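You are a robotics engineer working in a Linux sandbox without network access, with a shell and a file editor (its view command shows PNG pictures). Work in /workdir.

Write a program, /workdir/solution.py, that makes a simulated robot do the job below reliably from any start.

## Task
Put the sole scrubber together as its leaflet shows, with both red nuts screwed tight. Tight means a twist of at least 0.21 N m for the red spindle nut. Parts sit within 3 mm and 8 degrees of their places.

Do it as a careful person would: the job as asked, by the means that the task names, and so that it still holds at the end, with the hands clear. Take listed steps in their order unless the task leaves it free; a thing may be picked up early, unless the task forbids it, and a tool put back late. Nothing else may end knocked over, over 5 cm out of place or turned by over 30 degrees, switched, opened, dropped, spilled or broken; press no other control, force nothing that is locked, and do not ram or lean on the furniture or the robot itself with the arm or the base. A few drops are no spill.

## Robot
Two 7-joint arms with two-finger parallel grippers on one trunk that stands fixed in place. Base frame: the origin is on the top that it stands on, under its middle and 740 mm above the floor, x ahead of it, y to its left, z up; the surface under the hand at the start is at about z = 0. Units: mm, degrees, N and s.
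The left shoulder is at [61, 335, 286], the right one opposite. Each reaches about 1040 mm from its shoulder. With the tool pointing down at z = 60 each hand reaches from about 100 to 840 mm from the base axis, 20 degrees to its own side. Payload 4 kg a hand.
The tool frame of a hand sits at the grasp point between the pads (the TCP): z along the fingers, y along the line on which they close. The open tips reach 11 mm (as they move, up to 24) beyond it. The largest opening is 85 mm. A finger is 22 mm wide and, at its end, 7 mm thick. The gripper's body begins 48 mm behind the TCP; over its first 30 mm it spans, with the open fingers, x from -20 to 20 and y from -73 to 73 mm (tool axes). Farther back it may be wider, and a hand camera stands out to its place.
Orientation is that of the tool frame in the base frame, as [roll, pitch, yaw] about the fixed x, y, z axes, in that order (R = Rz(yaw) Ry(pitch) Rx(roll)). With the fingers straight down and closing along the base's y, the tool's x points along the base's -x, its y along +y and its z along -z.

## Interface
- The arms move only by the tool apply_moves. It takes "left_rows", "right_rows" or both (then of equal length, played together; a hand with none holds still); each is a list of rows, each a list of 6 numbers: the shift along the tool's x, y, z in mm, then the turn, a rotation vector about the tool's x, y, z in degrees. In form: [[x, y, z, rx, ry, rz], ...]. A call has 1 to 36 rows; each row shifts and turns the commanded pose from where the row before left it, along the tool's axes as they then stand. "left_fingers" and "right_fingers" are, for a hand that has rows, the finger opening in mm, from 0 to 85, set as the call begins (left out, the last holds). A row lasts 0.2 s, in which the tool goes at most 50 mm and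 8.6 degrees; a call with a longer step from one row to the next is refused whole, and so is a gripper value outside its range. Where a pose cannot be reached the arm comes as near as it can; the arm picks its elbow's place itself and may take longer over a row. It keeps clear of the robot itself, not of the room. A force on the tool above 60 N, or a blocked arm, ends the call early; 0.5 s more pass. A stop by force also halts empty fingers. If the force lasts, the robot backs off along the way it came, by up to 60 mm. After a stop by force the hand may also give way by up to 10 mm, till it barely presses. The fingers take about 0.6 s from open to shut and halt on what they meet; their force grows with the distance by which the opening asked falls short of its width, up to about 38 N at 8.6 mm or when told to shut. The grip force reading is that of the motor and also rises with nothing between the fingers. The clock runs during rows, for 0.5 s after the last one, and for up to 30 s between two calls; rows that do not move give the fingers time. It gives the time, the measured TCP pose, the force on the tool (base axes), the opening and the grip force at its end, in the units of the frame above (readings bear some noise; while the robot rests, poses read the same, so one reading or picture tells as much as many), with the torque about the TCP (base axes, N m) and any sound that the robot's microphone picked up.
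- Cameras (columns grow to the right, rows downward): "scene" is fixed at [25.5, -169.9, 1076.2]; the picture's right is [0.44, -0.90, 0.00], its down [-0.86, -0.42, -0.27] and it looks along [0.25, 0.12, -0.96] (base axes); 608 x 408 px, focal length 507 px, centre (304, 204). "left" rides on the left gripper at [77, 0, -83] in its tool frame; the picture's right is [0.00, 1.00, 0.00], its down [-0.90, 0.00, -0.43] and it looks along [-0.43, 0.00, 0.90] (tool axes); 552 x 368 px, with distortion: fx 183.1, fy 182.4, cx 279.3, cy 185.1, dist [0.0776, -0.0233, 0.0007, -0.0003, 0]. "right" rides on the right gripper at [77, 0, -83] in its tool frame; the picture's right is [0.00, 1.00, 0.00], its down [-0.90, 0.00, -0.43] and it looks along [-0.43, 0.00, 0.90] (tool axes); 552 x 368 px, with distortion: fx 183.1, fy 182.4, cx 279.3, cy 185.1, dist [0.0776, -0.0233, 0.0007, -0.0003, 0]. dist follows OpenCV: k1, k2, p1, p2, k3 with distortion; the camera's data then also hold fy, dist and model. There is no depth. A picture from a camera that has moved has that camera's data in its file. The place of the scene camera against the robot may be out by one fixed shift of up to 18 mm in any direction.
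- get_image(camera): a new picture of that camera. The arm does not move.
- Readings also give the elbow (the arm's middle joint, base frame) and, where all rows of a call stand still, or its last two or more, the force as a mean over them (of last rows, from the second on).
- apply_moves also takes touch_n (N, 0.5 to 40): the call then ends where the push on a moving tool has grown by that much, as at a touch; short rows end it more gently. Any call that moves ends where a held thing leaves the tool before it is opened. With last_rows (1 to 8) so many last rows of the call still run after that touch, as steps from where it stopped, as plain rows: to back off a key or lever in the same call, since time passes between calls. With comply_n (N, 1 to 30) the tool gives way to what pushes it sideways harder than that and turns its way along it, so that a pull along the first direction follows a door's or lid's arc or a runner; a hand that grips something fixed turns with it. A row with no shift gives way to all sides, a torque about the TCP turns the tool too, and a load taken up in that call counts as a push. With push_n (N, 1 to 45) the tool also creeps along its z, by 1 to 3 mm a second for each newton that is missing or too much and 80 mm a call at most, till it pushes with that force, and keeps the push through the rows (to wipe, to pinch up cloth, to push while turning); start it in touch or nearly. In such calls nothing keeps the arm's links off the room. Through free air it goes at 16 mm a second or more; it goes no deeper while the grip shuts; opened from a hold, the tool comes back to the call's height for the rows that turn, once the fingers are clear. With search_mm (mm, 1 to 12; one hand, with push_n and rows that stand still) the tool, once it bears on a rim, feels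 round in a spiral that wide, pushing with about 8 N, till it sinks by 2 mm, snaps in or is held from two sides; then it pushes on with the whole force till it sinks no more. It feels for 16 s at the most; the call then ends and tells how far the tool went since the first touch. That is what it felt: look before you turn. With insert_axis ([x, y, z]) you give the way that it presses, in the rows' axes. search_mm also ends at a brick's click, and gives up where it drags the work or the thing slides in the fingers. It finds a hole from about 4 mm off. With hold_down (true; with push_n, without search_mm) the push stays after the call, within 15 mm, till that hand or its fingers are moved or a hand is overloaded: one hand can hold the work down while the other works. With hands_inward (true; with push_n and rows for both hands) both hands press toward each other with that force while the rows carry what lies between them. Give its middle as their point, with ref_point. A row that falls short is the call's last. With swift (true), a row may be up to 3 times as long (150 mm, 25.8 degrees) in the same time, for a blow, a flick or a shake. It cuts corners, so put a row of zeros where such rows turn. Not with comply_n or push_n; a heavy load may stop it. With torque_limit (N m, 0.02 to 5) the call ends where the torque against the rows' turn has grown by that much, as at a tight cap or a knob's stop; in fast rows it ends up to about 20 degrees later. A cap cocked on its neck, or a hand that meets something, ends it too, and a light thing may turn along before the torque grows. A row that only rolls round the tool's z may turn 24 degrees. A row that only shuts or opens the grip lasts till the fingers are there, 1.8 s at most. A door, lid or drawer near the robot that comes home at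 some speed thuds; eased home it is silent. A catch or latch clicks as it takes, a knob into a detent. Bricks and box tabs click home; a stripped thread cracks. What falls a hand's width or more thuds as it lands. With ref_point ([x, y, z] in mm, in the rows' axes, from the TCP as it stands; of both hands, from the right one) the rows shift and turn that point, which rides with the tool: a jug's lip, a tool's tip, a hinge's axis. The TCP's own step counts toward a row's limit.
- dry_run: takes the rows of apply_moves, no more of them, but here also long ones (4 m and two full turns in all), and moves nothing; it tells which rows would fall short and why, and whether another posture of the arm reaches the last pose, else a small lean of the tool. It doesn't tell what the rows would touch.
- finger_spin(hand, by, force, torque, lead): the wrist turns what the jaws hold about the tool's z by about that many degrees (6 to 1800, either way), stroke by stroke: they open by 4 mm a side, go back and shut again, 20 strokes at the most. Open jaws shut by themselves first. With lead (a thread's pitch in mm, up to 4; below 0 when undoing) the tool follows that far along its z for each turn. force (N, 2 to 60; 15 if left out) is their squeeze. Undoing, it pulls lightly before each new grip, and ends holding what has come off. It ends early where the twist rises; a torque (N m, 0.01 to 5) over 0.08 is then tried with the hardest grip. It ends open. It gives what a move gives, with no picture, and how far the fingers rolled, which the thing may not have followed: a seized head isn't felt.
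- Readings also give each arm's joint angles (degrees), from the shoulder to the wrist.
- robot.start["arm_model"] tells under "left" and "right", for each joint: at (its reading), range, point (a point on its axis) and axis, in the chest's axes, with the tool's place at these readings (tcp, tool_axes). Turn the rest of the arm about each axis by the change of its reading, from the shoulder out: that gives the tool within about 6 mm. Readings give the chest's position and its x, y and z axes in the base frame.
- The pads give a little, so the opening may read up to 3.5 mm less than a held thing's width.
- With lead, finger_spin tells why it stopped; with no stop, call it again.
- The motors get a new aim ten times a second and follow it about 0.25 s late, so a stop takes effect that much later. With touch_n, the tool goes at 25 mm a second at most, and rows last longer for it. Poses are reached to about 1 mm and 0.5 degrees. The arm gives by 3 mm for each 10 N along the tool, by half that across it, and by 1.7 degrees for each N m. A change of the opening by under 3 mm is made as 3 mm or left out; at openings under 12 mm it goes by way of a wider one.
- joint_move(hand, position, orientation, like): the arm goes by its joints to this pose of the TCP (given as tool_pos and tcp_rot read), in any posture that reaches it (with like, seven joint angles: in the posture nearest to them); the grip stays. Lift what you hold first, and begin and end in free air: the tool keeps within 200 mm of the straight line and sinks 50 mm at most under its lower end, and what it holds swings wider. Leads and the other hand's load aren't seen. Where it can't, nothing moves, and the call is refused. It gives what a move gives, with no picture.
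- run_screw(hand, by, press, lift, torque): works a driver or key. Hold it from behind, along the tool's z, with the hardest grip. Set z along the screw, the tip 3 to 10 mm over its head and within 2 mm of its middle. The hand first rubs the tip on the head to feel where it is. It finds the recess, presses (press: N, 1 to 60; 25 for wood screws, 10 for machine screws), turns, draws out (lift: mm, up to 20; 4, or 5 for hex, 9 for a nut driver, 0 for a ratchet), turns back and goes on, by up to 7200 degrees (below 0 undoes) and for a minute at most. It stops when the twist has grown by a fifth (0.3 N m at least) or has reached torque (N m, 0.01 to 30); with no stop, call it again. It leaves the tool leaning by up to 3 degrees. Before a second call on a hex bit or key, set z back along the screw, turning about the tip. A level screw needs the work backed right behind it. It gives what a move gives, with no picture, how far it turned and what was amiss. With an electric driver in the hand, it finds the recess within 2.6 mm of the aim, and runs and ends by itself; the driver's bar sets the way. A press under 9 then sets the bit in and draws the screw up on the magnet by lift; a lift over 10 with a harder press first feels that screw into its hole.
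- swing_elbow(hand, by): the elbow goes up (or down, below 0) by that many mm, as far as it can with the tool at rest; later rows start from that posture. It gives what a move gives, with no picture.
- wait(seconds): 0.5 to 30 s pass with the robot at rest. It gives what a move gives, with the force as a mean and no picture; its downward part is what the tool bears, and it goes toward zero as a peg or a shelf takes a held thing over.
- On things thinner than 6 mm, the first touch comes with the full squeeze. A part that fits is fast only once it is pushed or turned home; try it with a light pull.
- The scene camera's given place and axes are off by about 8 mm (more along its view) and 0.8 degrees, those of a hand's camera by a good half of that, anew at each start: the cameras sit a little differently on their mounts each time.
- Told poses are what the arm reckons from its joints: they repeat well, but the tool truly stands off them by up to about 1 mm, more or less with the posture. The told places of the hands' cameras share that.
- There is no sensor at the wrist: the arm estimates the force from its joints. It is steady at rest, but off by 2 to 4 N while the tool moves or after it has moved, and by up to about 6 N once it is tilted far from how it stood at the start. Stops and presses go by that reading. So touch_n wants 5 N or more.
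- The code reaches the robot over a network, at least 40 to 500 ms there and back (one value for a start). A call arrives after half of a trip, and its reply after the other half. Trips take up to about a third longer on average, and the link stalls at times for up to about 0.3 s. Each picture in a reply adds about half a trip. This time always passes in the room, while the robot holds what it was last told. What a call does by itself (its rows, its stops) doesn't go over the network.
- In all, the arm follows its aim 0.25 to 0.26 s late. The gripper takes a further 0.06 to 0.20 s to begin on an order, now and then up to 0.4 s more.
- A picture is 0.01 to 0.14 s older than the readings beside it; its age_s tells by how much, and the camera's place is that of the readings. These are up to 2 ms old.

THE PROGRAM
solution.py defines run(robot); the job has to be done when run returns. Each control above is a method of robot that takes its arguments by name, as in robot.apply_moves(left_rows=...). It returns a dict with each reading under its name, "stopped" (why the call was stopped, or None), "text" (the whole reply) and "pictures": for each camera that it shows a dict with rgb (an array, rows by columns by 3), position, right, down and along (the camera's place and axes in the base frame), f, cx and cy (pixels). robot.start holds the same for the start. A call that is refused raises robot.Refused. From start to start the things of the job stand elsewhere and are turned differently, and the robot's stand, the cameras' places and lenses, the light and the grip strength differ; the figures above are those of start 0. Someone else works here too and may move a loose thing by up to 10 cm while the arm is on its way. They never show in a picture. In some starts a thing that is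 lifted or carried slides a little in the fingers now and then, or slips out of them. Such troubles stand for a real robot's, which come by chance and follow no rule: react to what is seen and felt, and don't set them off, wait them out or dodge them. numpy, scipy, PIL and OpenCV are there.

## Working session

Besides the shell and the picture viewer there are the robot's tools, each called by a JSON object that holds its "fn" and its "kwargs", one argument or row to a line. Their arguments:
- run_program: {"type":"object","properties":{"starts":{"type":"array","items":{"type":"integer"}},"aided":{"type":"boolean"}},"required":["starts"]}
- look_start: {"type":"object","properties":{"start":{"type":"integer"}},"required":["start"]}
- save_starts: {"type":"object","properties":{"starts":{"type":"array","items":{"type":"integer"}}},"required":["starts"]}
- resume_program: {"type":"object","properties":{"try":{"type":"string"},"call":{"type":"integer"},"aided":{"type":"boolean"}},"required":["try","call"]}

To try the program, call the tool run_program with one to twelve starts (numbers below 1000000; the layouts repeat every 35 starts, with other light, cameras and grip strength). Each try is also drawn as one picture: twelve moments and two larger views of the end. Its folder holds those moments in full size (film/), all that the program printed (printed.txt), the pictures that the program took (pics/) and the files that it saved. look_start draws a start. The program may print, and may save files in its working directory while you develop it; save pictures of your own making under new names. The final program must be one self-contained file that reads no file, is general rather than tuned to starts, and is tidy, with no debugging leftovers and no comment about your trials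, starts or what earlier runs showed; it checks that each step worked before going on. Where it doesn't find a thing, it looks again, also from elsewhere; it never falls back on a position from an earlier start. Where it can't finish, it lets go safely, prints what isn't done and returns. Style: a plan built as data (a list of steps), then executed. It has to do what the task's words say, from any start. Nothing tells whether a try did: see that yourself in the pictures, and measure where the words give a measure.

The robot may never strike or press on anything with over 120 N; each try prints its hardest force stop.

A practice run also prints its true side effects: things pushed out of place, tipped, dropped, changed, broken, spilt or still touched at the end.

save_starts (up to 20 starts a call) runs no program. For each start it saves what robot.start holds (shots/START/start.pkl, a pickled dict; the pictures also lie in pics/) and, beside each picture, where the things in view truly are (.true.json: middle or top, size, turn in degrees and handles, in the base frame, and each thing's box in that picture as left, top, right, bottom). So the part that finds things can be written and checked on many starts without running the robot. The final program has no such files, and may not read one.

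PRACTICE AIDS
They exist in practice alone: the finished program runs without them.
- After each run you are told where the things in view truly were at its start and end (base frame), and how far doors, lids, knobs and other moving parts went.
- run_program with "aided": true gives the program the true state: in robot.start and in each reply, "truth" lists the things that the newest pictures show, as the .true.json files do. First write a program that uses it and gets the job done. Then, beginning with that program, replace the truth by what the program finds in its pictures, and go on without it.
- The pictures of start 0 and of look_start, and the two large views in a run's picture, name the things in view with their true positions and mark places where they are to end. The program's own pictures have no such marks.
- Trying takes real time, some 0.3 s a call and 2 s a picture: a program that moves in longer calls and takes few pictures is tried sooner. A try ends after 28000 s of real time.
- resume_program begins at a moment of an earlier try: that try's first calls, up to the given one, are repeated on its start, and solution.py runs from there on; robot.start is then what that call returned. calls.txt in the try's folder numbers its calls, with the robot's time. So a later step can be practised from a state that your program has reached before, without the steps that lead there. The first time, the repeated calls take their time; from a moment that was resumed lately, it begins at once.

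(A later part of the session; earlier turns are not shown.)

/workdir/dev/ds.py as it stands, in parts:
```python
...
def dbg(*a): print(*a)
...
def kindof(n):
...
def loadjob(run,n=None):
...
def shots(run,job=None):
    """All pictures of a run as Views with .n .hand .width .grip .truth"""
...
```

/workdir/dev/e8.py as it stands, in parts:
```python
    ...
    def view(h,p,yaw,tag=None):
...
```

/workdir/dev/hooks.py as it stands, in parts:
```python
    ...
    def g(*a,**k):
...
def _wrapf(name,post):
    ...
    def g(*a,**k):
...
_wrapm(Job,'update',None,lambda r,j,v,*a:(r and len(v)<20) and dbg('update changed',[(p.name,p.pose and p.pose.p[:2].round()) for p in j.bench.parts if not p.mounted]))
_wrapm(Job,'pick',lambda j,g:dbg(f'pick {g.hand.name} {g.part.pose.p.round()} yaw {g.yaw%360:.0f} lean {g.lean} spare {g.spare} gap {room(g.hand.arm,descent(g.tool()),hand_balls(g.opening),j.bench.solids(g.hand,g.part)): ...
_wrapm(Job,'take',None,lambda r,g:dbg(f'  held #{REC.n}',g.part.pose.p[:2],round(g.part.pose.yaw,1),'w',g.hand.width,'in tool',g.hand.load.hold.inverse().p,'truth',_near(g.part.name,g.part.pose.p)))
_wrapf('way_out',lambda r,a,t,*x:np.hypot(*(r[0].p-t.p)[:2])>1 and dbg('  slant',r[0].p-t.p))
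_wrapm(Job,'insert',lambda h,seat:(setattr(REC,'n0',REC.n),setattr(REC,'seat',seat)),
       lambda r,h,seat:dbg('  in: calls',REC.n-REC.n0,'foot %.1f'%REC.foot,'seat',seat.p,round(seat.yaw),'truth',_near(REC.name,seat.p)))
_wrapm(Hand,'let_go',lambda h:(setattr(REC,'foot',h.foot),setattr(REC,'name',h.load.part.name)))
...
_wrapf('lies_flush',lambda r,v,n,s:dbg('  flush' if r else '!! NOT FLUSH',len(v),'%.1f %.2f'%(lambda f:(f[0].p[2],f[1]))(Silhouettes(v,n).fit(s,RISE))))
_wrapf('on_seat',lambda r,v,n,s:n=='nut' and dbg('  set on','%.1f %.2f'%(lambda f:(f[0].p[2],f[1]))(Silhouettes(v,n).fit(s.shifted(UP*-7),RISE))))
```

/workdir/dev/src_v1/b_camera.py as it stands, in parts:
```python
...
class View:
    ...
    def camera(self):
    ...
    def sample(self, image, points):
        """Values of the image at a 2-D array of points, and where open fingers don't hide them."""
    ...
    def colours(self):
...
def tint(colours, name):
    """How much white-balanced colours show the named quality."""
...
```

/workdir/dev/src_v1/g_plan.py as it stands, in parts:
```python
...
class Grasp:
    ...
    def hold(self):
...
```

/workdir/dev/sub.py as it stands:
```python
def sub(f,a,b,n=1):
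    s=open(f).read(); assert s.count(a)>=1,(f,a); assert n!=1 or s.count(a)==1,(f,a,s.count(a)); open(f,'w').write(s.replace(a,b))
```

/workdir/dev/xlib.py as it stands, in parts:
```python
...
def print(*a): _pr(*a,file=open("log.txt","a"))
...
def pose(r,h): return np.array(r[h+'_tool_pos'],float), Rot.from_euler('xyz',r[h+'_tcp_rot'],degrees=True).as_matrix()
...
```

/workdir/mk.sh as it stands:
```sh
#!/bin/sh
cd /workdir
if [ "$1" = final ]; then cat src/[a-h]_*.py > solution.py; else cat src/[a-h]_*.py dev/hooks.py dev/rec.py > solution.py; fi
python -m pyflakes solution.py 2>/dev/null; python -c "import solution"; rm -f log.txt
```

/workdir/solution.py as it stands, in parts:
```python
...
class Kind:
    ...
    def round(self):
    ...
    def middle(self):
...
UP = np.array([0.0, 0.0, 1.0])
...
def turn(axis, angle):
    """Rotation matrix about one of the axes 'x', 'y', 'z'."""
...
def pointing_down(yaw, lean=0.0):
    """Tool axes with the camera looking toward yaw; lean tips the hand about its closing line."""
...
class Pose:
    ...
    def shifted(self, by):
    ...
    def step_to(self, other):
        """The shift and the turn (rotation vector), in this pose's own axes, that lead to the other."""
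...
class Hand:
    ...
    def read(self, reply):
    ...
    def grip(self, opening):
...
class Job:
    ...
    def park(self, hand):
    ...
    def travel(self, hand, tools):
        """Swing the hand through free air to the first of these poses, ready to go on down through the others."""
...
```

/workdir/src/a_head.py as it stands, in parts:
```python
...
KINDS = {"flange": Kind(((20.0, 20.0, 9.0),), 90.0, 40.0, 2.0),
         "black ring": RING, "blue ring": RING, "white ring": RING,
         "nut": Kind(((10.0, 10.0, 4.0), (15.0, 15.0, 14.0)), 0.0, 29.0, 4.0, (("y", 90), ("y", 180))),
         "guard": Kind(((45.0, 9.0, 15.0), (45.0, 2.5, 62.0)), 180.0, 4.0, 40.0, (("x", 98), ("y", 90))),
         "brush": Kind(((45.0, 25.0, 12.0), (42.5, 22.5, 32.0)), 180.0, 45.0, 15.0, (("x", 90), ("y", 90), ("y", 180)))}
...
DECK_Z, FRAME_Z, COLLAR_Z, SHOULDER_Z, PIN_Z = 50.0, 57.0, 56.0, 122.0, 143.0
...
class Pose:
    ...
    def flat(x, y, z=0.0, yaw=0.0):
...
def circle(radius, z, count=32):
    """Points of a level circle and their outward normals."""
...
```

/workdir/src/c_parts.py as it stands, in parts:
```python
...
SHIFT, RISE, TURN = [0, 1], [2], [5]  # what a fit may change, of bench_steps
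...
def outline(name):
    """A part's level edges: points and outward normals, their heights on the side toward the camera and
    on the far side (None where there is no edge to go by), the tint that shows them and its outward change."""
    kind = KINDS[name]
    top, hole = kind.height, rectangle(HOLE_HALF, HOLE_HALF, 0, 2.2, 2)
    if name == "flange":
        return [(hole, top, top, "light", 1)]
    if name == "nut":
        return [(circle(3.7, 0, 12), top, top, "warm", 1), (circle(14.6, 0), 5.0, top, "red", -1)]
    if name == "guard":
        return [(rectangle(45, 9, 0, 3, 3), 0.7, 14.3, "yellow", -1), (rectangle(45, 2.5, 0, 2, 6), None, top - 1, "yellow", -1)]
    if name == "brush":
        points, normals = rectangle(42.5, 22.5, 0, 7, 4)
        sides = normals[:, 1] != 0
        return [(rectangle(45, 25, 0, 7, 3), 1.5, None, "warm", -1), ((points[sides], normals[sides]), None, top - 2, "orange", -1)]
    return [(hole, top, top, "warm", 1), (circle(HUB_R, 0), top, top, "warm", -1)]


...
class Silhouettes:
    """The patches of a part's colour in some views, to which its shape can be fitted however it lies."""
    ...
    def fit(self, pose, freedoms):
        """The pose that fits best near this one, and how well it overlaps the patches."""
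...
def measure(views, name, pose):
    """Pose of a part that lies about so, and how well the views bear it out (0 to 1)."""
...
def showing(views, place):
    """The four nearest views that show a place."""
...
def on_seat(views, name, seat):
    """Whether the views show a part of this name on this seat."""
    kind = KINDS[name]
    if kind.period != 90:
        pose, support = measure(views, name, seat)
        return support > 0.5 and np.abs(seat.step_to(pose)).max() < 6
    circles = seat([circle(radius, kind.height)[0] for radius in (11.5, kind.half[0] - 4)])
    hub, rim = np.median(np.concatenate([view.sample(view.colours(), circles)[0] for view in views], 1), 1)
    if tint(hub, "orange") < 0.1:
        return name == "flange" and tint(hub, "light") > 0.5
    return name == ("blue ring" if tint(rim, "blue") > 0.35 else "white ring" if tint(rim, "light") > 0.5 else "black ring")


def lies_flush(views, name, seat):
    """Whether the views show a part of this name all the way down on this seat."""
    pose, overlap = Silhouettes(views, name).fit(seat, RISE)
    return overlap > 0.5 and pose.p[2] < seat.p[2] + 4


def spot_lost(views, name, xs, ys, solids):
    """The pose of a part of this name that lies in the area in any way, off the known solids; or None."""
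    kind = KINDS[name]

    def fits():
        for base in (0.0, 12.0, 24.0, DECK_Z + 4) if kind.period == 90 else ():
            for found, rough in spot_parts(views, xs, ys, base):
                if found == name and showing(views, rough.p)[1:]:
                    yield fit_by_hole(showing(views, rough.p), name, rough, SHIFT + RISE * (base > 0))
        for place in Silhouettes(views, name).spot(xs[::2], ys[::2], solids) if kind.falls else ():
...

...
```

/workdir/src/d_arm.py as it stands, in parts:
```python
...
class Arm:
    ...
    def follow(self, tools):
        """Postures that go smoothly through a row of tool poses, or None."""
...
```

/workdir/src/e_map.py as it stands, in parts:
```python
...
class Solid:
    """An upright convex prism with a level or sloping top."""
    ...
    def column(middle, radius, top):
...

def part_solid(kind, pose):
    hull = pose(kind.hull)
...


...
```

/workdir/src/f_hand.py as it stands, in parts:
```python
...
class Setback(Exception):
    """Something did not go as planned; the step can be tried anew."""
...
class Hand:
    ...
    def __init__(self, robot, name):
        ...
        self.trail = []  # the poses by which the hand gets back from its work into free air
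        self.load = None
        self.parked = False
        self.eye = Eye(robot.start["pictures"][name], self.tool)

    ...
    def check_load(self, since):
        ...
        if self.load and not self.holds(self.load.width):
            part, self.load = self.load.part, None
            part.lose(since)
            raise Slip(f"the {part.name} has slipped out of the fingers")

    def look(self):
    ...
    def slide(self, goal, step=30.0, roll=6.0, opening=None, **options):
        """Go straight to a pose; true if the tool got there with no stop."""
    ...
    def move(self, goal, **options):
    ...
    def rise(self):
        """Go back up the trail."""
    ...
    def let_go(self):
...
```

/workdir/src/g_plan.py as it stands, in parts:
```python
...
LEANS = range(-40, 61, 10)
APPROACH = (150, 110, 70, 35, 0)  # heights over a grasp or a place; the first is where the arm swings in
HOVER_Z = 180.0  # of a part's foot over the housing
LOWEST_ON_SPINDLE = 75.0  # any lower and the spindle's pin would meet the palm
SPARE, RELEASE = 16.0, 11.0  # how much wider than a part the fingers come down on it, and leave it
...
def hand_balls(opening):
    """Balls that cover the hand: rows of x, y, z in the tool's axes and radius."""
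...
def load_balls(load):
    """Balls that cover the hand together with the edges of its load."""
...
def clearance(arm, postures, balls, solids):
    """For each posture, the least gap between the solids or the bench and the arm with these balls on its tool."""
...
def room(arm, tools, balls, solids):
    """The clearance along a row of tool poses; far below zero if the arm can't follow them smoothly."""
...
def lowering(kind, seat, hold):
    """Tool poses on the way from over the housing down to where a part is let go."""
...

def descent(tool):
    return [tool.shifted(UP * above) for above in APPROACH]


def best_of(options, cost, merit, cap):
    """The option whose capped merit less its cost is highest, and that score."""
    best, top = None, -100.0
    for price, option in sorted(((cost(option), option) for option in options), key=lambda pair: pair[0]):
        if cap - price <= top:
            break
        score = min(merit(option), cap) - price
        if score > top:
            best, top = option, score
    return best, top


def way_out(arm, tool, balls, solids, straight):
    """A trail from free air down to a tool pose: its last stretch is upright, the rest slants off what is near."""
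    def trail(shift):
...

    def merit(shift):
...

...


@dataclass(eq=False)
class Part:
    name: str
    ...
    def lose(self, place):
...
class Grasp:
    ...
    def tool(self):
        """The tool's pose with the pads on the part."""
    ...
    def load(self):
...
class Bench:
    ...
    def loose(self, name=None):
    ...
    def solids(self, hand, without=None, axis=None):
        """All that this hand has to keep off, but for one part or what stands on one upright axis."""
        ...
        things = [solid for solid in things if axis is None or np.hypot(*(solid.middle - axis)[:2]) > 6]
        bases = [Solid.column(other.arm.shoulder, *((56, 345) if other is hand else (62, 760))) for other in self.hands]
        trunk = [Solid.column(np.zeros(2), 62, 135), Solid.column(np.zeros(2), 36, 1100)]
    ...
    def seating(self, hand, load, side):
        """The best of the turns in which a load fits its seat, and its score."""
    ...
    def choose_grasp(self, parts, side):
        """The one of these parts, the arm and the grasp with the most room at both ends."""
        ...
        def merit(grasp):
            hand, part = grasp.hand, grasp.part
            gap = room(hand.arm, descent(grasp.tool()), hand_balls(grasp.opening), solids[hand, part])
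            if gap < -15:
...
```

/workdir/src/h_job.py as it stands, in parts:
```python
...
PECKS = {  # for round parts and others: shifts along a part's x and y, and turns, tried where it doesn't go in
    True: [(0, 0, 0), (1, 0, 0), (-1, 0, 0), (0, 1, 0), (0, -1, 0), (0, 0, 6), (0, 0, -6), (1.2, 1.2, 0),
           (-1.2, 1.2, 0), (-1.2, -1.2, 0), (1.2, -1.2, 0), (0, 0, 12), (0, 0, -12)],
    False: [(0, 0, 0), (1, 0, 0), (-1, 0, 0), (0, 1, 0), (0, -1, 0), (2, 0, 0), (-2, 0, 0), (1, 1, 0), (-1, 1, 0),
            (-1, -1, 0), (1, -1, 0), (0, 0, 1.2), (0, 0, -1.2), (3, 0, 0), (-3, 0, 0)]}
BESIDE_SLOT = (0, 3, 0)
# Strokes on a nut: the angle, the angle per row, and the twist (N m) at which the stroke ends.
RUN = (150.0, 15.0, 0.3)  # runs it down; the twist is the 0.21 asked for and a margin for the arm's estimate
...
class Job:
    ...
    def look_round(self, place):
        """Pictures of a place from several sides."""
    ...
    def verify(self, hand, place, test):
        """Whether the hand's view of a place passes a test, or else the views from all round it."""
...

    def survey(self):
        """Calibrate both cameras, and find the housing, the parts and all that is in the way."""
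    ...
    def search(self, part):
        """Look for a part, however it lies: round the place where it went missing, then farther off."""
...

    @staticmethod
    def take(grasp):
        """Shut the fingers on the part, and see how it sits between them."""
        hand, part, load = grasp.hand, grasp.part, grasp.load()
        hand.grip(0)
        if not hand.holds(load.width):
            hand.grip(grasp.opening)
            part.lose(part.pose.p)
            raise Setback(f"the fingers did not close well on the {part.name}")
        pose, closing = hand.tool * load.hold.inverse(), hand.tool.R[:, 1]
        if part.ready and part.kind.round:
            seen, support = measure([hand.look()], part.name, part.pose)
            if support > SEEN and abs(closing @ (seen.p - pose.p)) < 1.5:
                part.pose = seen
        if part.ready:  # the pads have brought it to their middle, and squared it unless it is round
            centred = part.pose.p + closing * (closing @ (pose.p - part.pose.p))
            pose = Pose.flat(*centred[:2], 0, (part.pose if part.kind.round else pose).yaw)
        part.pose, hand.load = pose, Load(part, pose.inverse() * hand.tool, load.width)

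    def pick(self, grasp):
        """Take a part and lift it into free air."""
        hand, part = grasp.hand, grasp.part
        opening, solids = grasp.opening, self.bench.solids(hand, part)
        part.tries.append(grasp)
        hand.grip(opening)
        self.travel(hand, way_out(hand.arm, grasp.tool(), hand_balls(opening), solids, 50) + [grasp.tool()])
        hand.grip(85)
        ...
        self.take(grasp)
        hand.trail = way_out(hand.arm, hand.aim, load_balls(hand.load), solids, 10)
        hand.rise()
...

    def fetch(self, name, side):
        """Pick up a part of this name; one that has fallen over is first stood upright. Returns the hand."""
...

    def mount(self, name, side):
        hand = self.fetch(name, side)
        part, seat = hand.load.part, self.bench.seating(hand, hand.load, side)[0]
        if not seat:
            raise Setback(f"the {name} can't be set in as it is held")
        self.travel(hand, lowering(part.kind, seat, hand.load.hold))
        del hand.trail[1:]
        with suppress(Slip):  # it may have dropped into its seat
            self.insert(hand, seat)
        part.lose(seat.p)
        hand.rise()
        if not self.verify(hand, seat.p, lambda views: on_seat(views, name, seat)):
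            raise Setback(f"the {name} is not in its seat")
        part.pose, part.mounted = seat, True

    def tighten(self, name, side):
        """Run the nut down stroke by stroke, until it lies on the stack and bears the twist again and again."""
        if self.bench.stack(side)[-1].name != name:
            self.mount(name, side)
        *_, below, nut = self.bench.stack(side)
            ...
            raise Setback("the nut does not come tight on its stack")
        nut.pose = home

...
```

```bash
cd /workdir && cat > dev/x_self.py <<'EOF'

def run(robot):
    import re, pickle
    job=Job(robot); out=[]
    R_,L_=job.hands
    def probe(hand,axis,bearing,z,yawoff,lean,opening,tag):
        d=turn('z',bearing)[:,0]; R=pointing_down(bearing+180*(lean<=0)+yawoff,lean)
        a=Pose(axis*[1,1,0]+d*190+UP*z,R); b=Pose(axis*[1,1,0]+d*40+UP*z,R)
        tools=[a.shifted(UP*120+d*30),a,b]
        rows=[s.step_to(g).tolist() for s,g in zip([hand.aim]+tools,tools)]
        try: t=robot.dry_run(**{hand.name+'_rows':rows})['text']
        except robot.Refused as e: t='REF '+str(e)
        out.append((tag,bearing,z,yawoff,lean,opening,t))
    job.park(L_)
    job.travel(R_,[Pose(np.array([330,-300,270.]),pointing_down(165,-20))])
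    for opening in (0,37,45,63,71):
        R_.grip(opening)
        for bearing,z,yawoff,lean in product((-55,),(22,50),(-60,-40,-20,0,20,40,60),(-40,-50)):
            probe(R_,R_.arm.shoulder,bearing,z,yawoff,lean,opening,'own')
        for bearing in (-90,-20,20,60,100):
            probe(R_,R_.arm.shoulder,bearing,22,0,-40,opening,'own')
        for bearing,yawoff,lean in product((-60,0),(0,45,90),(0,-20)):
            probe(R_,np.zeros(3),bearing,22,yawoff,lean,opening,'trunk')
    job.park(R_)
    job.travel(L_,[Pose(np.array([330,100,300.]),pointing_down(180,0))])
    job.travel(L_,[Pose(np.array([330,-200,300.]),pointing_down(180,0))])
    for opening in (0,45,71):
        L_.grip(opening)
        for bearing,yawoff,lean in product((-55,0,50),(0,30,60),(0,-20,-40)):
            probe(L_,R_.arm.shoulder,bearing,22,yawoff,lean,opening,'other')
    pickle.dump(out,open('self.pkl','wb'))
EOF
cat src/[a-h]_*.py dev/x_self.py > solution.py
cat > /tmp/t4.py <<'EOF'
exec(open('/workdir/dev/ds.py').read())
for run,n in (('033_start3',219),('033_start8',527)):
    job=loadjob(run,n); print(run,[(type(s).__name__,s.middle[:2].round().tolist(),round(s.top)) for s in job.bench.others], [h.arm.shoulder for h in job.hands], job.hands[0].arm.hand, job.hands[0].arm.limits.tolist())
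EOF
python /tmp/t4.py
```

```text
033_start3 [('Solid', [249.0, 476.0], 50), ('Solid', [382.0, 470.0], 140), ('Solid', [632.0, -52.0], -824), ('Solid', [638.0, 425.0], -686), ('Solid', [559.0, 626.0], 74), ('Wall', [1700.0, 0.0], 3000), ('Wall', [0.0, -1495.0], 3000)] [array([  60.03, -330.11,  285.8 ]), array([ 60.17, 329.89, 285.8 ])] 309.5005977377344 [[-170.0, 170.0], [-123.0, 123.0], [-172.0, 172.0], [22.0, 141.0], [-170.0, 170.0], [12.0, 113.0], [-168.0, 168.0]]
033_start8 [('Solid', [192.0, 365.0], 38), ('Solid', [262.0, -594.0], 68), ('Solid', [339.0, 339.0], 140), ('Solid', [565.0, 286.0], -837), ('Solid', [575.0, 526.0], -634), ('Solid', [552.0, -174.0], -799), ('Wall', [1700.0, 0.0], 3000), ('Wall', [0.0, -1647.0], 3000)] [array([  59.9, -330.1,  285.7]), array([ 59.9, 329.9, 285.7])] 309.50032310160844 [[-170.0, 170.0], [-123.0, 123.0], [-172.0, 172.0], [22.0, 141.0], [-170.0, 170.0], [12.0, 113.0], [-168.0, 168.0]]
```

{"fn": "run_program", "kwargs": {
  "starts": [3],
  "aided": true
}}

```text
start 3: the program ran to its end; ended at 127 s after 322 calls; force stops 0; side effects: none; picture: runs/034_start3/film.png
truly, at the start (base frame, mm): black brush ring middle [193.0, 122.0, 9.0], turned -175.0 degrees; blue brush ring middle [472.0, 205.0, 9.0], turned -176.0 degrees; white brush ring middle [475.0, 307.0, 9.0], turned 134.0 degrees; flange middle [272.0, -4.0, 5.0], turned -62.0 degrees; flange middle [383.0, 267.0, 5.0], turned -169.0 degrees; splash guard middle [271.0, 289.0, 31.0], turned 160.0 degrees; black brush ring middle [193.0, -370.0, 9.0], turned -159.0 degrees; blue brush ring middle [420.0, -365.0, 9.0], turned 15.0 degrees; white brush ring middle [244.0, -119.0, 9.0], turned 113.0 degrees; flange middle [174.0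, -282.0, 5.0], turned 68.0 degrees; flange middle [485.0, -230.0, 5.0], turned 86.0 degrees; splash guard middle [269.0, -224.0, 31.0], turned 80.0 degrees; flat sole brush middle [177.0, 12.0, 16.0], turned 25.0 degrees; red spindle nut middle [310.0, 143.0, 7.0], turned 49.0 degrees; red spindle nut middle [395.0, -291.0, 7.0], turned -98.0 degrees; scrubber leaflet middle [623.0, -36.0, 133.0], turned -90.0 degrees
truly, at the end (base frame, mm): black brush ring middle [193.0, 122.0, 9.0], turned -175.0 degrees; blue brush ring middle [472.0, 205.0, 9.0], turned -176.0 degrees; white brush ring middle [475.0, 307.0, 9.0], turned 134.0 degrees; flange middle [272.0, -4.0, 5.0], turned -62.0 degrees; flange middle [383.0, 267.0, 5.0], turned -169.0 degrees; splash guard middle [271.0, 289.0, 31.0], turned 160.0 degrees; black brush ring middle [193.0, -370.0, 9.0], turned -159.0 degrees; blue brush ring middle [420.0, -365.0, 9.0], turned 15.0 degrees; white brush ring middle [244.0, -119.0, 9.0], turned 113.0 degrees; flange middle [174.0, -282.0, 5.0], turned 68.0 degrees; flange middle [485.0, -230.0, 5.0], turned 86.0 degrees; splash guard middle [269.0, -224.0, 31.0], turned 80.0 degrees; flat sole brush middle [177.0, 12.0, 16.0], turned 25.0 degrees; red spindle nut middle [310.0, 143.0, 7.0], turned 49.0 degrees; red spindle nut middle [395.0, -291.0, 7.0], turned -98.0 degrees; scrubber leaflet middle [623.0, -36.0, 133.0], turned -90.0 degrees
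```

```bash
cd /workdir && ./mk.sh && cat > /tmp/t5.py <<'EOF'
import pickle,re,collections
out=pickle.load(open('/workdir/runs/034_start3/self.pkl','rb'))
T=collections.defaultdict(list)
for tag,b,z,yo,lean,op,t in out:
    m=re.search(r'row ([\d, ]+) \(row (\d): (.*?); short by ([\d.]+) mm and ([\d.]+)',t)
    v='ok' if not m else (('%d'%(40+float(m[4])) if m[2]=='3' else 'r'+m[2])+('' if 'body' in m[3] else '*'))
    T[(tag,b,z,lean,op)].append((yo,v))
for k in sorted(T):
    if k[0]=='own' and k[1]!=-55: continue
    print(k,' '.join(f'{a}:{v}' for a,v in T[k]))
print([(k[1],k[4],T[k][0][1]) for k in sorted(T) if k[0]=='own' and k[1]!=-55])
print({t for *_,t in out if 'body' not in t and 'fall' in t}.pop())
EOF
python /tmp/t5.py
```

```text
('other', -55, 22, -40, 0) 0:r1* 30:r1* 60:r1*
('other', -55, 22, -40, 45) 0:r1* 30:r1* 60:r1*
('other', -55, 22, -40, 71) 0:r1* 30:r1* 60:r1*
('other', -55, 22, -20, 0) 0:r1* 30:r1* 60:r1*
('other', -55, 22, -20, 45) 0:r1* 30:r1* 60:r1*
('other', -55, 22, -20, 71) 0:r1* 30:r1* 60:r1*
('other', -55, 22, 0, 0) 0:r1* 30:r1* 60:r1*
('other', -55, 22, 0, 45) 0:r1* 30:r1* 60:r1*
('other', -55, 22, 0, 71) 0:r1* 30:r1* 60:r1*
('other', 0, 22, -40, 0) 0:r1* 30:65 60:78
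('other', 0, 22, -40, 45) 0:r1* 30:71 60:89
('other', 0, 22, -40, 71) 0:r1* 30:71 60:94
('other', 0, 22, -20, 0) 0:r1* 30:85 60:89
('other', 0, 22, -20, 45) 0:r1* 30:85 60:100
('other', 0, 22, -20, 71) 0:r1* 30:85 60:103
('other', 0, 22, 0, 0) 0:113 30:112 60:113
('other', 0, 22, 0, 45) 0:113 30:112 60:117
('other', 0, 22, 0, 71) 0:113 30:112 60:117
('other', 50, 22, -40, 0) 0:60 30:62 60:73
('other', 50, 22, -40, 45) 0:57 30:67 60:85
('other', 50, 22, -40, 71) 0:51 30:67 60:90
('other', 50, 22, -20, 0) 0:76 30:81 60:85
('other', 50, 22, -20, 45) 0:76 30:81 60:95
('other', 50, 22, -20, 71) 0:76 30:81 60:99
('other', 50, 22, 0, 0) 0:113* 30:112* 60:112*
('other', 50, 22, 0, 45) 0:113* 30:112* 60:112*
('other', 50, 22, 0, 71) 0:113* 30:112* 60:113*
('own', -55, 22, -50, 0) -60:74 -40:67 -20:65 0:63 20:65 40:67 60:76
('own', -55, 22, -50, 37) -60:83 -40:74 -20:66 0:60 20:67 40:76 60:87
('own', -55, 22, -50, 45) -60:85 -40:76 -20:66 0:59 20:67 40:78 60:87
('own', -55, 22, -50, 63) -60:92 -40:79 -20:65 0:54 20:66 40:81 60:92
('own', -55, 22, -50, 71) -60:94 -40:79 -20:63 0:51 20:66 40:81 60:95
('own', -55, 22, -40, 0) -60:79* -40:68 -20:65 0:63 20:66 40:70 60:80
('own', -55, 22, -40, 37) -60:89 -40:76 -20:67 0:62 20:68 40:78 60:92
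('own', -55, 22, -40, 45) -60:90 -40:77 -20:67 0:60 20:68 40:79 60:93
('own', -55, 22, -40, 63) -60:92 -40:81 -20:66 0:56 20:67 40:82 60:94
('own', -55, 22, -40, 71) -60:95 -40:81 -20:65 0:53* 20:67 40:82 60:96
('own', -55, 50, -50, 0) -60:78 -40:81 -20:85 0:85 20:85 40:81 60:78
('own', -55, 50, -50, 37) -60:94 -40:93 -20:88 0:81 20:89 40:93 60:94
('own', -55, 50, -50, 45) -60:97 -40:95 -20:87 0:79 20:88 40:96 60:97
('own', -55, 50, -50, 63) -60:102 -40:96 -20:83 0:71 20:86 40:98 60:103
('own', -55, 50, -50, 71) -60:104 -40:96 -20:81 0:67 20:83 40:98 60:106
('own', -55, 50, -40, 0) -60:78* -40:81 -20:83 0:84 20:83 40:79 60:80
('own', -55, 50, -40, 37) -60:94 -40:93 -20:87 0:79 20:88 40:93 60:94
('own', -55, 50, -40, 45) -60:96 -40:95 -20:86 0:77 20:87 40:95 60:96
('own', -55, 50, -40, 63) -60:102 -40:96 -20:83 0:70 20:85 40:96 60:102
('own', -55, 50, -40, 71) -60:104 -40:96 -20:80 0:65 20:82 40:98 60:104
('trunk', -60, 22, -20, 0) 0:r1* 45:r2* 90:94
('trunk', -60, 22, -20, 37) 0:r1* 45:r2* 90:104
('trunk', -60, 22, -20, 45) 0:r1* 45:r2* 90:107
('trunk', -60, 22, -20, 63) 0:r1* 45:r2* 90:115
('trunk', -60, 22, -20, 71) 0:r1* 45:r2* 90:116
('trunk', -60, 22, 0, 0) 0:r1* 45:r1* 90:r1*
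('trunk', -60, 22, 0, 37) 0:r1* 45:r1* 90:r1*
('trunk', -60, 22, 0, 45) 0:r1* 45:r1* 90:r1*
('trunk', -60, 22, 0, 63) 0:r1* 45:r1* 90:r1*
('trunk', -60, 22, 0, 71) 0:r1* 45:r1* 90:r1*
('trunk', 0, 22, -20, 0) 0:65 45:75 90:94
('trunk', 0, 22, -20, 37) 0:61 45:81 90:104
('trunk', 0, 22, -20, 45) 0:59 45:80 90:108
('trunk', 0, 22, -20, 63) 0:54 45:85 90:114
('trunk', 0, 22, -20, 71) 0:51 45:86 90:116
('trunk', 0, 22, 0, 0) 0:73 45:83 90:96
('trunk', 0, 22, 0, 37) 0:73 45:92 90:104
('trunk', 0, 22, 0, 45) 0:73 45:93 90:108
('trunk', 0, 22, 0, 63) 0:73 45:90 90:113
('trunk', 0, 22, 0, 71) 0:73 45:90 90:113
[(-90, 0, '62'), (-90, 37, '60'), (-90, 45, '59'), (-90, 63, '54'), (-90, 71, '52*'), (-20, 0, '63'), (-20, 37, '62'), (-20, 45, '60'), (-20, 63, '56'), (-20, 71, '53'), (20, 0, '62'), (20, 37, '60'), (20, 45, '59'), (20, 63, '56'), (20, 71, '53'), (60, 0, '59'), (60, 37, '57'), (60, 45, '56'), (60, 63, '53'), (60, 71, '49'), (100, 0, 'r1'), (100, 37, 'r1'), (100, 45, 'r1'), (100, 63, 'r1'), (100, 71, 'r1')]
left hand would fall short: row 1, 3 (row 1: joint 4 at its end (1 is at the shoulder); short by 29.0 mm and 3.0 degrees; no clear posture reaches the last pose from here)
```

```bash
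cd /workdir && cat > /tmp/t6.py <<'EOF'
exec(open('/workdir/dev/ds.py').read())
import re
out=pickle.load(open('/workdir/runs/034_start3/self.pkl','rb'))
D=[]
for tag,b,z,yo,lean,op,t in out:
    m=re.search(r'row ([\d, ]+) \(row (\d): (.*?); short by ([\d.]+) mm and ([\d.]+)',t)
    if m and m[2]=='3' and 'body' in m[3]:
        D.append((tag,b,z,yo,lean,op,Pose(turn('z',b)[:,0]*(40+float(m[4]))+UP*z,pointing_down(b+180+yo,lean))))
for zc in (50,60,70,80):
  for tag in ('own','other','trunk'):
    R=[];W=[]
    for d in D:
        if d[0]!=tag: continue
        B=hand_balls(max(d[5],1)); P=d[6](B[:,:3]); g=np.hypot(np.hypot(P[:,0],P[:,1]),np.maximum(zc-P[:,2],0))-B[:,3]; R.append(g.min()); W.append(B[g.argmin(),2])
    R=np.array(R); print(zc,tag,np.percentile(R,[0,10,50,90,100]))
    if zc==60 and tag!='own': print([(d[3:6],round(r),round(w)) for d,r,w in zip([d for d in D if d[0]==tag],R,W) if d[5] in(45,)])
    if zc==60 and tag=='own': print([(d[2:6],round(r),round(w)) for d,r,w in zip([d for d in D if d[0]==tag],R,W) if d[5] in(37,63) and d[4]==-40 and d[3]>=0 and d[1]==-55])
EOF
python /tmp/t6.py
```

```text
50 own [51.25 54.27 59.94 62.23 63.84]
50 other [50.67 51.65 55.57 60.32 61.37]
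50 trunk [13.   13.   39.69 52.24 56.59]
60 own [58.09 60.06 62.72 64.56 66.26]
[((22, 0, -40, 37), 65, 19), ((22, 20, -40, 37), 63, 19), ((22, 40, -40, 37), 64, 4), ((22, 60, -40, 37), 65, -27), ((50, 0, -40, 37), 64, 19), ((50, 20, -40, 37), 64, 19), ((50, 40, -40, 37), 65, 19), ((50, 60, -40, 37), 65, 4), ((22, 0, -40, 63), 66, 15), ((22, 20, -40, 63), 63, 15), ((22, 40, -40, 63), 64, 15), ((22, 60, -40, 63), 62, -32), ((50, 0, -40, 63), 64, 15), ((50, 20, -40, 63), 63, 15), ((50, 40, -40, 63), 63, 15), ((50, 60, -40, 63), 63, 15)]
60 other [50.67 52.59 57.87 60.93 63.32]
[((0, 0, 45), 53, -95), ((30, 0, 45), 60, -95), ((30, -20, 45), 61, -95), ((30, -40, 45), 61, 3), ((60, 0, 45), 56, -75), ((60, -20, 45), 61, -44), ((60, -40, 45), 60, -28), ((0, -20, 45), 51, -95), ((0, -40, 45), 63, 18), ((30, -20, 45), 57, -95), ((30, -40, 45), 58, 3), ((60, -20, 45), 57, -44), ((60, -40, 45), 57, -28)]
60 trunk [13.   13.   39.69 52.66 56.71]
[((90, -20, 45), 40, -75), ((0, 0, 45), 13, -95), ((0, -20, 45), 34, -95), ((45, 0, 45), 46, -240), ((45, -20, 45), 53, -28), ((90, 0, 45), 37, -75), ((90, -20, 45), 41, -75)]
70 own [59.66 63.66 66.39 68.98 71.34]
70 other [50.67 52.59 59.7  64.98 67.66]
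70 trunk [13.   13.   39.69 53.99 58.03]
80 own [59.66 66.53 70.29 74.33 77.1 ]
80 other [50.67 52.59 60.19 68.19 73.2 ]
80 trunk [13.   13.   39.69 54.86 60.73]
```

```bash
cd /workdir && cat > /tmp/p3.py <<'EOF'
exec(open('dev/sub.py').read())
sub('src/e_map.py','''def part_solid(''','''class ArmBase(Solid):
    """An arm's base, with the room that the robot keeps round it from a little above the bench."""

    def __init__(self, arm, top):
        super().__init__(circle(51, 0, 16)[0] + arm.shoulder, top)

    def distance(self, points):
        return super().distance(points) - np.interp(points[..., 2], [20, 35, 60], [0, 9, 14])


def part_solid(''')
sub('src/g_plan.py','''        bases = [Solid.column(other.arm.shoulder, *((56, 345) if other is hand else (62, 760))) for other in self.hands]''',
'''        bases = [ArmBase(other.arm, 330 if other is hand else 750) for other in self.hands]''')
s=open('src/g_plan.py').read()
a=s.index('def descent(tool):'); b=s.index('def best_of(')
s=s[:a]+'''def descent(tool):
    return [tool.shifted(UP * above) for above in (150, 110, 70, 35, 0)]


def approach(tool, last=NEAR, shift=UP * 100):
    """Poses from free air to a tool pose: down by this shift, then a last stretch along the fingers."""
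    near = tool.shifted(-last * tool.R[:, 2])
    return [near.shifted(by) for by in (shift + UP * (NEAR - last), shift * [1, 1, 0] + UP * 25)] + [near, tool]


def finely(tools):
    """The same way with two more poses on each stretch."""
    return [Pose(p, a.R) for a, b in zip(tools, tools[1:]) for p in np.linspace(a.p, b.p, 4)[:3]] + tools[-1:]


'''+s[b:]
a=s.index('def way_out('); b=s.index('@dataclass(eq=False)\nclass Part')
s=s[:a]+'''def best_approach(arm, tool, balls, solids, last):
    """The approach to a tool pose that slants off what is near, and leaves the most room."""
    def merit(shift):
        postures = arm.follow(finely(approach(tool, last, shift)))
        if not postures:
            return -999.0
        gaps = clearance(arm, postures, balls, solids)
        return min(gaps[:4].min(), 18) + 0.3 * min(gaps[0], 40) + 3 * min(gaps.min() - min(gaps[-1], 6), 0)

    shifts = [shift for top in (100, 160) for shift in [UP * top, *circle(25, top, 8)[0], *circle(50, top, 8)[0]]]
    best = best_of(shifts, lambda shift: 0.05 * np.hypot(*shift[:2]) + 0.02 * shift[2], merit, 30)[0]
    return approach(tool, last, shifts[0] if best is None else best)


'''+s[b:]
open('src/g_plan.py','w').write(s)
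sub('src/g_plan.py','''APPROACH = (150, 110, 70, 35, 0)  # heights over a grasp or a place; the first is where the arm swings in
''','''NEAR = 50.0  # from where the hand has its last look at a part
''')
sub('src/g_plan.py','gap = room(hand.arm, descent(grasp.tool()), hand_balls','gap = room(hand.arm, finely(approach(grasp.tool())), hand_balls')
sub('src/h_job.py','way_out(hand.arm, grasp.tool(), hand_balls(opening), solids, 50) + [grasp.tool()])','best_approach(hand.arm, grasp.tool(), hand_balls(opening), solids, NEAR))')
sub('src/h_job.py','way_out(hand.arm, hand.aim, load_balls(hand.load), solids, 10)','best_approach(hand.arm, hand.aim, load_balls(hand.load), solids, 12)[:-1]')
sub('dev/hooks.py','room(g.hand.arm,descent(g.tool())','room(g.hand.arm,finely(approach(g.tool()))')
sub('dev/hooks.py',"_wrapf('way_out',lambda r,a,t,*x:np.hypot(*(r[0].p-t.p)[:2])>1 and dbg('  slant',r[0].p-t.p))","_wrapf('best_approach',lambda r,a,t,*x:np.hypot(*(r[0].p-r[2].p)[:2])>1 and dbg('  slant',r[0].p-r[2].p))")
EOF
python /tmp/p3.py && ./mk.sh && cat > /tmp/t1.py <<'EOF'
exec(open('/workdir/dev/ds.py').read())
for run,n,name in (('033_start8',527,'nut'),('033_start3',222,'black ring')):
    job=loadjob(run,n); b=job.bench
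    for p in b.loose(name): p.tries=[]; print(p.pose.p)
    for k in range(5):
        t=time.time(); g=b.choose_grasp(b.loose(name),1); print(round(time.time()-t,1),g.hand.name,g.yaw,g.lean,g.spare,room(g.hand.arm,finely(approach(g.tool())),hand_balls(g.opening),b.solids(g.hand,g.part)),
          [(P.p-g.tool().p).round() for P in best_approach(g.hand.arm,g.tool(),hand_balls(g.opening),b.solids(g.hand,g.part),50)], [(P.p-g.tool().p).round() for P in best_approach(g.hand.arm,g.tool(),load_balls(g.load()),b.solids(g.hand,g.part),12)][:3]); g.part.tries.append(g)
EOF
python /tmp/t1.py
```

```text
[  80.9  -409.59    0.  ]
1.5 right 140 -40 16.0 8.118808651628967 [array([ 60.,  15., 138.]), array([60., 15., 63.]), array([ 25., -21.,  38.]), array([0., 0., 0.])] [array([ 31.,  -5., 147.]), array([31., -5., 34.]), array([ 6., -5.,  9.])]
1.9 right 140 -40 8.0 8.583976760520045 [array([ 60.,  15., 138.]), array([60., 15., 63.]), array([ 25., -21.,  38.]), array([0., 0., 0.])] [array([ 31.,  -5., 147.]), array([31., -5., 34.]), array([ 6., -5.,  9.])]
1.8 right 140 -40 16.0 8.118808651628967 [array([ 60.,  15., 138.]), array([60., 15., 63.]), array([ 25., -21.,  38.]), array([0., 0., 0.])] [array([ 31.,  -5., 147.]), array([31., -5., 34.]), array([ 6., -5.,  9.])]
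1.9 right 140 -40 8.0 8.583976760520045 [array([ 60.,  15., 138.]), array([60., 15., 63.]), array([ 25., -21.,  38.]), array([0., 0., 0.])] [array([ 31.,  -5., 147.]), array([31., -5., 34.]), array([ 6., -5.,  9.])]
1.9 right 150 -40 16.0 4.476187278718642 [array([ 53., -16., 138.]), array([ 53., -16.,  63.]), array([ 28., -16.,  38.]), array([0., 0., 0.])] [array([ 57.,  -4., 147.]), array([57., -4., 34.]), array([ 7., -4.,  9.])]
[ 108.51 -401.32    0.  ]
1.8 right 175 -40 16.0 -1.857184440483195 [array([ 67.,  33., 138.]), array([67., 33., 63.]), array([32., -3., 38.]), array([0., 0., 0.])] [array([ 33.,  -1., 147.]), array([33., -1., 34.]), array([ 8., -1.,  9.])]
1.8 right 175 -40 16.0 -1.857184440483195 [array([ 67.,  33., 138.]), array([67., 33., 63.]), array([32., -3., 38.]), array([0., 0., 0.])] [array([ 33.,  -1., 147.]), array([33., -1., 34.]), array([ 8., -1.,  9.])]
1.9 right 175 -40 8.0 -1.857184440483195 [array([ 67.,  33., 138.]), array([67., 33., 63.]), array([32., -3., 38.]), array([0., 0., 0.])] [array([ 33.,  -1., 147.]), array([33., -1., 34.]), array([ 8., -1.,  9.])]
1.9 right 175 -40 16.0 -1.857184440483195 [array([ 67.,  33., 138.]), array([67., 33., 63.]), array([32., -3., 38.]), array([0., 0., 0.])] [array([ 33.,  -1., 147.]), array([33., -1., 34.]), array([ 8., -1.,  9.])]
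1.9 right 175 -40 8.0 -1.857184440483195 [array([ 67.,  33., 138.]), array([67., 33., 63.]), array([32., -3., 38.]), array([0., 0., 0.])] [array([ 33.,  -1., 147.]), array([33., -1., 34.]), array([ 8., -1.,  9.])]
```

```bash
cd /workdir && cat > /tmp/t7.py <<'EOF'
exec(open('/workdir/dev/ds.py').read())
import collections
res=collections.defaultdict(list)
for run in ['033_start11','033_start1','033_start2','033_start17','033_start4','031_start6','031_start48','031_start12']:
    job,V=shots(run); H=job.bench.housing['right']
    for v in V:
        if v.n<62 or v.grip>5: continue
        for side in (-1,1):
            ax=H([0,side*80,0])
            on=sorted([(t['centre'][2],kindof(t['name'])) for t in v.truth if np.hypot(*(np.array(t['centre'])-ax)[:2])<4])
            if not on or np.linalg.norm(v.camera.p-ax-UP*on[-1][0])>330 or on[-1][1]=='nut': continue
            z,name=on[-1]; top=z+KINDS[name].height/2
            nxt={'flange':'black ring','black ring':'blue ring','blue ring':'white ring','white ring':'flange'}[name]
            for nm,foot,truth in ((name,top-KINDS[name].height,True),(nxt,top,False)):
                if foot>125: continue
                seat=H*Pose.flat(0,side*80,foot)
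                if not showing([v],seat([0,0,KINDS[nm].height])): continue
                c=v.sample(v.colours(),seat([circle(11.5,KINDS[nm].height)[0]]))[0][0]
                res[nm,foot>100,truth].append((on_seat([v],nm,seat),np.mean(tint(c,'orange')>0.1),run,v.n))
for k in sorted(res):
    a=res[k]; print(k,len(a),'pos rate %.2f'%np.mean([x[0] for x in a]),'orange share pct',np.percentile([x[1] for x in a],[0,10,50,90,100]))
EOF
python /tmp/t7.py
```

```text
('black ring', False, False) 55 pos rate 0.00 orange share pct [0. 0. 0. 0. 0.]
('black ring', False, True) 27 pos rate 1.00 orange share pct [0.88 0.89 1.   1.   1.  ]
('blue ring', False, False) 26 pos rate 0.00 orange share pct [0.19 0.45 0.59 0.7  0.72]
('blue ring', False, True) 28 pos rate 1.00 orange share pct [0.75 0.75 0.8  0.84 1.  ]
('flange', False, True) 60 pos rate 1.00 orange share pct [0. 0. 0. 0. 0.]
('flange', True, False) 43 pos rate 0.12 orange share pct [0.19 0.41 0.72 0.84 1.  ]
('flange', True, True) 98 pos rate 1.00 orange share pct [0. 0. 0. 0. 0.]
('white ring', True, False) 26 pos rate 0.00 orange share pct [0.   0.02 0.41 0.47 1.  ]
('white ring', True, True) 44 pos rate 1.00 orange share pct [0.78 0.84 0.88 0.91 1.  ]
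```

```bash
cd /workdir && cat > /tmp/p4.py <<'EOF'
exec(open('dev/sub.py').read())
sub('src/c_parts.py','''    hub, rim = np.median(np.concatenate([view.sample(view.colours(), circles)[0] for view in views], 1), 1)
    if tint(hub, "orange") < 0.1:
        return name == "flange" and tint(hub, "light") > 0.5
    return name == ("blue ring" if tint(rim, "blue") > 0.35 else "white ring" if tint(rim, "light") > 0.5 else "black ring")
''','''    hub, rim = np.concatenate([view.sample(view.colours(), circles)[0] for view in views], 1)
    orange, blue, light = np.mean(tint(hub, "orange") > 0.1), np.median(tint(rim, "blue")), np.median(tint(rim, "light"))
    if name == "flange":
        return orange < 0.1 and np.median(tint(hub, "light")) > 0.5
    return orange > 0.5 and name == ("blue ring" if blue > 0.35 else "white ring" if light > 0.5 else "black ring")
''')
sub('src/f_hand.py','''            part, self.load = self.load.part, None
            part.lose(since)
''','''            part = self.load.part
            part.lose(since)
            self.let_go()
''')
sub('src/f_hand.py','''        self.load = None
        self.grip(min(self.width + RELEASE, 85))
''','''        width, self.load = self.load.width, None
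        self.grip(min(width + RELEASE, 85))
''')
s=open('src/h_job.py').read()
a=s.index('    @staticmethod\n    def insert('); b=s.index('    def fetch(')
s=s[:a]+'''    @staticmethod
    def insert(hand, seat):
        """Lower the load into its seat, feeling round where it lands on an edge, and let it go."""
        def tool(z, peck):
            return seat * Pose.flat(peck[0], peck[1], z - seat.p[2], peck[2]) * load.hold

        load, kind = hand.load, hand.load.part.kind
        rim, aside = (PIN_Z, 8) if kind.round else (FRAME_Z, 3)
        ledge = SHOULDER_Z if kind.period == 90 else rim  # the lowest edge on which it may catch
        lowest = max(seat.p[2], LOWEST_ON_SPINDLE * kind.round)

        # Setting it on the rim first levels it, and tells how far it has slid down in the fingers.
        beside = [*aside * load.hold.R[:2, 1], 0]
        hand.move(tool(rim + 14, beside), touch_n=12)
        hand.slide(tool(rim - 5, beside), step=1.5, touch_n=6 if kind.round else 9)
        load.hold = load.hold.shifted(UP * max(hand.foot - rim, -1))

        for peck in PECKS[kind.round]:
            hand.move(tool(hand.foot + 4, peck), touch_n=15)
            hand.slide(tool(lowest - 3 * (lowest == seat.p[2]), peck), step=1.0 + kind.round, touch_n=5 + kind.round)
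            if hand.foot < min(lowest + 9, ledge - 1.5):
                return hand.let_go()
        raise Setback("the part does not go into its seat")

'''+s[b:]
a=s.index('    def mount('); b=s.index('    def tighten(')
s=s[:a]+'''    def mount(self, name, side):
        """Put a part of this name in its seat, unless one that is missing is seen to have got there."""
        part = next((part for part in self.bench.parts if part.name == name and not part.pose), None)
        seat = self.bench.seat(self.hands[0], name, side)
        if not part or not on_seat(self.look_round(seat.p), name, seat):
            hand = self.fetch(name, side)
            part, seat = hand.load.part, self.bench.seating(hand, hand.load, side)[0]
            if not seat:
                raise Setback(f"the {name} can't be set in as it is held")
            self.travel(hand, lowering(part.kind, seat, hand.load.hold))
            del hand.trail[1:]
            self.insert(hand, seat)
            part.lose(seat.p)
            hand.rise()
            if not on_seat([hand.look()], name, seat):
                raise Setback(f"the {name} is not in its seat")
        part.pose, part.mounted = seat, True

'''+s[b:]
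s=s.replace('BESIDE_SLOT = (0, 3, 0)\n','')
open('src/h_job.py','w').write(s)
sub('src/c_parts.py','''    kind = KINDS[name]
    if kind.period != 90:
        pose, support''','''    kind = KINDS[name]
    if not views:
        return False
    if kind.period != 90:
        pose, support''')
EOF
python /tmp/p4.py && ./mk.sh && python /tmp/t7.py | cut -c1-60; grep -n "verify" src/*.py
```

```text
('black ring', False, False) 55 pos rate 0.00 orange share p
('black ring', False, True) 27 pos rate 1.00 orange share pc
('blue ring', False, False) 26 pos rate 0.00 orange share pc
('blue ring', False, True) 28 pos rate 1.00 orange share pct
('flange', False, True) 60 pos rate 1.00 orange share pct [0
('flange', True, False) 43 pos rate 0.00 orange share pct [0
('flange', True, True) 98 pos rate 1.00 orange share pct [0.
('white ring', True, False) 26 pos rate 0.00 orange share pc
('white ring', True, True) 44 pos rate 1.00 orange share pct
src/h_job.py:91:    def verify(self, hand, place, test):
src/h_job.py:302:        if not tight or not self.verify(hand, home.p, lambda views: lies_flush(views, name, home)):
src/h_job.py:303:            if not self.verify(hand, home.p, lambda views: on_seat(views, name, nut.pose)):
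```

```bash
cd /workdir && cat > /tmp/t8.py <<'EOF'
exec(open('/workdir/dev/ds.py').read())
import collections
res=collections.defaultdict(list)
for run in ['033_start1','033_start2','033_start17','033_start4','031_start6','031_start48','031_start12']:
    job,V=shots(run); H=job.bench.housing['right']
    for v in V:
        if v.n<300 or v.grip>5: continue
        for side in (-1,1):
            ax=H([0,side*80,0])
            on=sorted([(t['centre'][2],kindof(t['name'])) for t in v.truth if np.hypot(*(np.array(t['centre'])-ax)[:2])<4])
            if not on or on[-1][0]<120 or np.linalg.norm(v.camera.p-ax-UP*on[-1][0])>330: continue
            seat=H*Pose.flat(0,side*80,135)
            if not showing([v],seat.p): continue
            p,s=measure([v],'nut',seat); p2,s2=Silhouettes([v],'nut').fit(seat,RISE)
            res[on[-1][1],round(on[-1][0]/3)*3].append((on_seat([v],'nut',seat),s,np.abs(seat.step_to(p)).max(),s2,p2.p[2]))
for k in sorted(res):
    a=np.array(res[k]); print(k,len(a),'pos rate %.2f'%a[:,0].mean(),*[np.percentile(a[:,i],[0,50,100]) for i in (1,2,3,4)])
EOF
python /tmp/t8.py
```

```text
('flange', 123) 73 pos rate 0.00 [0. 0. 0.] [ 0.    1.69 17.05] [0. 0. 0.] [135. 135. 135.]
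('nut', 135) 22 pos rate 0.73 [0.88 0.92 0.95] [2.23 3.2  8.74] [0.87 0.93 0.96] [126.06 127.15 128.3 ]
('nut', 141) 14 pos rate 1.00 [0.77 0.95 0.98] [0.26 0.48 1.24] [0.78 0.95 0.97] [132.97 135.11 136.96]
```

```bash
cd /workdir && cat > /tmp/p5.py <<'EOF'
exec(open('dev/sub.py').read())
s=open('src/c_parts.py').read()
a=s.index('def lies_flush('); b=s.index('def spot_lost(')
s=s[:a]+s[b:]
s=s.replace('''    if kind.period != 90:
        pose, support = measure(views, name, seat)
''','''    if name == "nut":  # as far down its thread as this, or farther
        pose, overlap = Silhouettes(views, name).fit(seat, RISE)
        return overlap > 0.5 and -14 < pose.p[2] - seat.p[2] < 4
    if not kind.round:
        pose, support = measure(views, name, seat)
''')
open('src/c_parts.py','w').write(s)
s=open('src/h_job.py').read()
a=s.index('    def verify('); b=s.index('    def survey(')
s=s[:a]+s[b:]
a=s.index('        if not tight or not self.verify('); b=s.index('        nut.pose = home')
s=s[:a]+'''        if not (tight and (on_seat([hand.look()], name, home) or on_seat(self.look_round(home.p), name, home))):
            nut.lose(home.p)
            raise Setback("the nut does not come tight on its stack")
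'''+s[b:]
open('src/h_job.py','w').write(s)
s=open('dev/hooks.py').read()
s='\n'.join(l for l in s.split('\n') if 'lies_flush' not in l)
s=s.replace("n=='nut' and dbg('  set on','%.1f %.2f'%(lambda f:(f[0].p[2],f[1]))(Silhouettes(v,n).fit(s.shifted(UP*-7),RISE)))","n=='nut' and v and dbg('  nut at','%.1f %.2f'%(lambda f:(f[0].p[2],f[1]))(Silhouettes(v,n).fit(s,RISE)),'want',s.p[2])")
s=s.replace("(setattr(REC,'n0',REC.n),setattr(REC,'seat',seat))","(setattr(REC,'n0',REC.n),setattr(REC,'hz',h.load.hold.p[2]),setattr(REC,'load',h.load))").replace("'foot %.1f'%REC.foot,","'foot %.1f slid %.1f'%(REC.foot,REC.load.hold.p[2]-REC.hz),")
open('dev/hooks.py','w').write(s)
EOF
python /tmp/p5.py && ./mk.sh && python /tmp/t8.py | cut -c1-50; sed -n '/^def on_seat/,/^def spot_lost/p' src/c_parts.py
```

```text
('flange', 123) 73 pos rate 0.00 [0. 0. 0.] [ 0.  
('nut', 135) 22 pos rate 1.00 [0.88 0.92 0.95] [2.
('nut', 141) 14 pos rate 1.00 [0.77 0.95 0.98] [0.
def on_seat(views, name, seat):
    """Whether the views show a part of this name on this seat."""
    kind = KINDS[name]
    if not views:
        return False
    if name == "nut":  # as far down its thread as this, or farther
        pose, overlap = Silhouettes(views, name).fit(seat, RISE)
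        return overlap > 0.5 and -14 < pose.p[2] - seat.p[2] < 4
    if not kind.round:
        pose, support = measure(views, name, seat)
        return support > 0.5 and np.abs(seat.step_to(pose)).max() < 6
    circles = seat([circle(radius, kind.height)[0] for radius in (11.5, kind.half[0] - 4)])
    hub, rim = np.concatenate([view.sample(view.colours(), circles)[0] for view in views], 1)
    orange, blue, light = np.mean(tint(hub, "orange") > 0.1), np.median(tint(rim, "blue")), np.median(tint(rim, "light"))
    if name == "flange":
        return orange < 0.1 and np.median(tint(hub, "light")) > 0.5
    return orange > 0.5 and name == ("blue ring" if blue > 0.35 else "white ring" if light > 0.5 else "black ring")


def spot_lost(views, name, xs, ys, solids):
```

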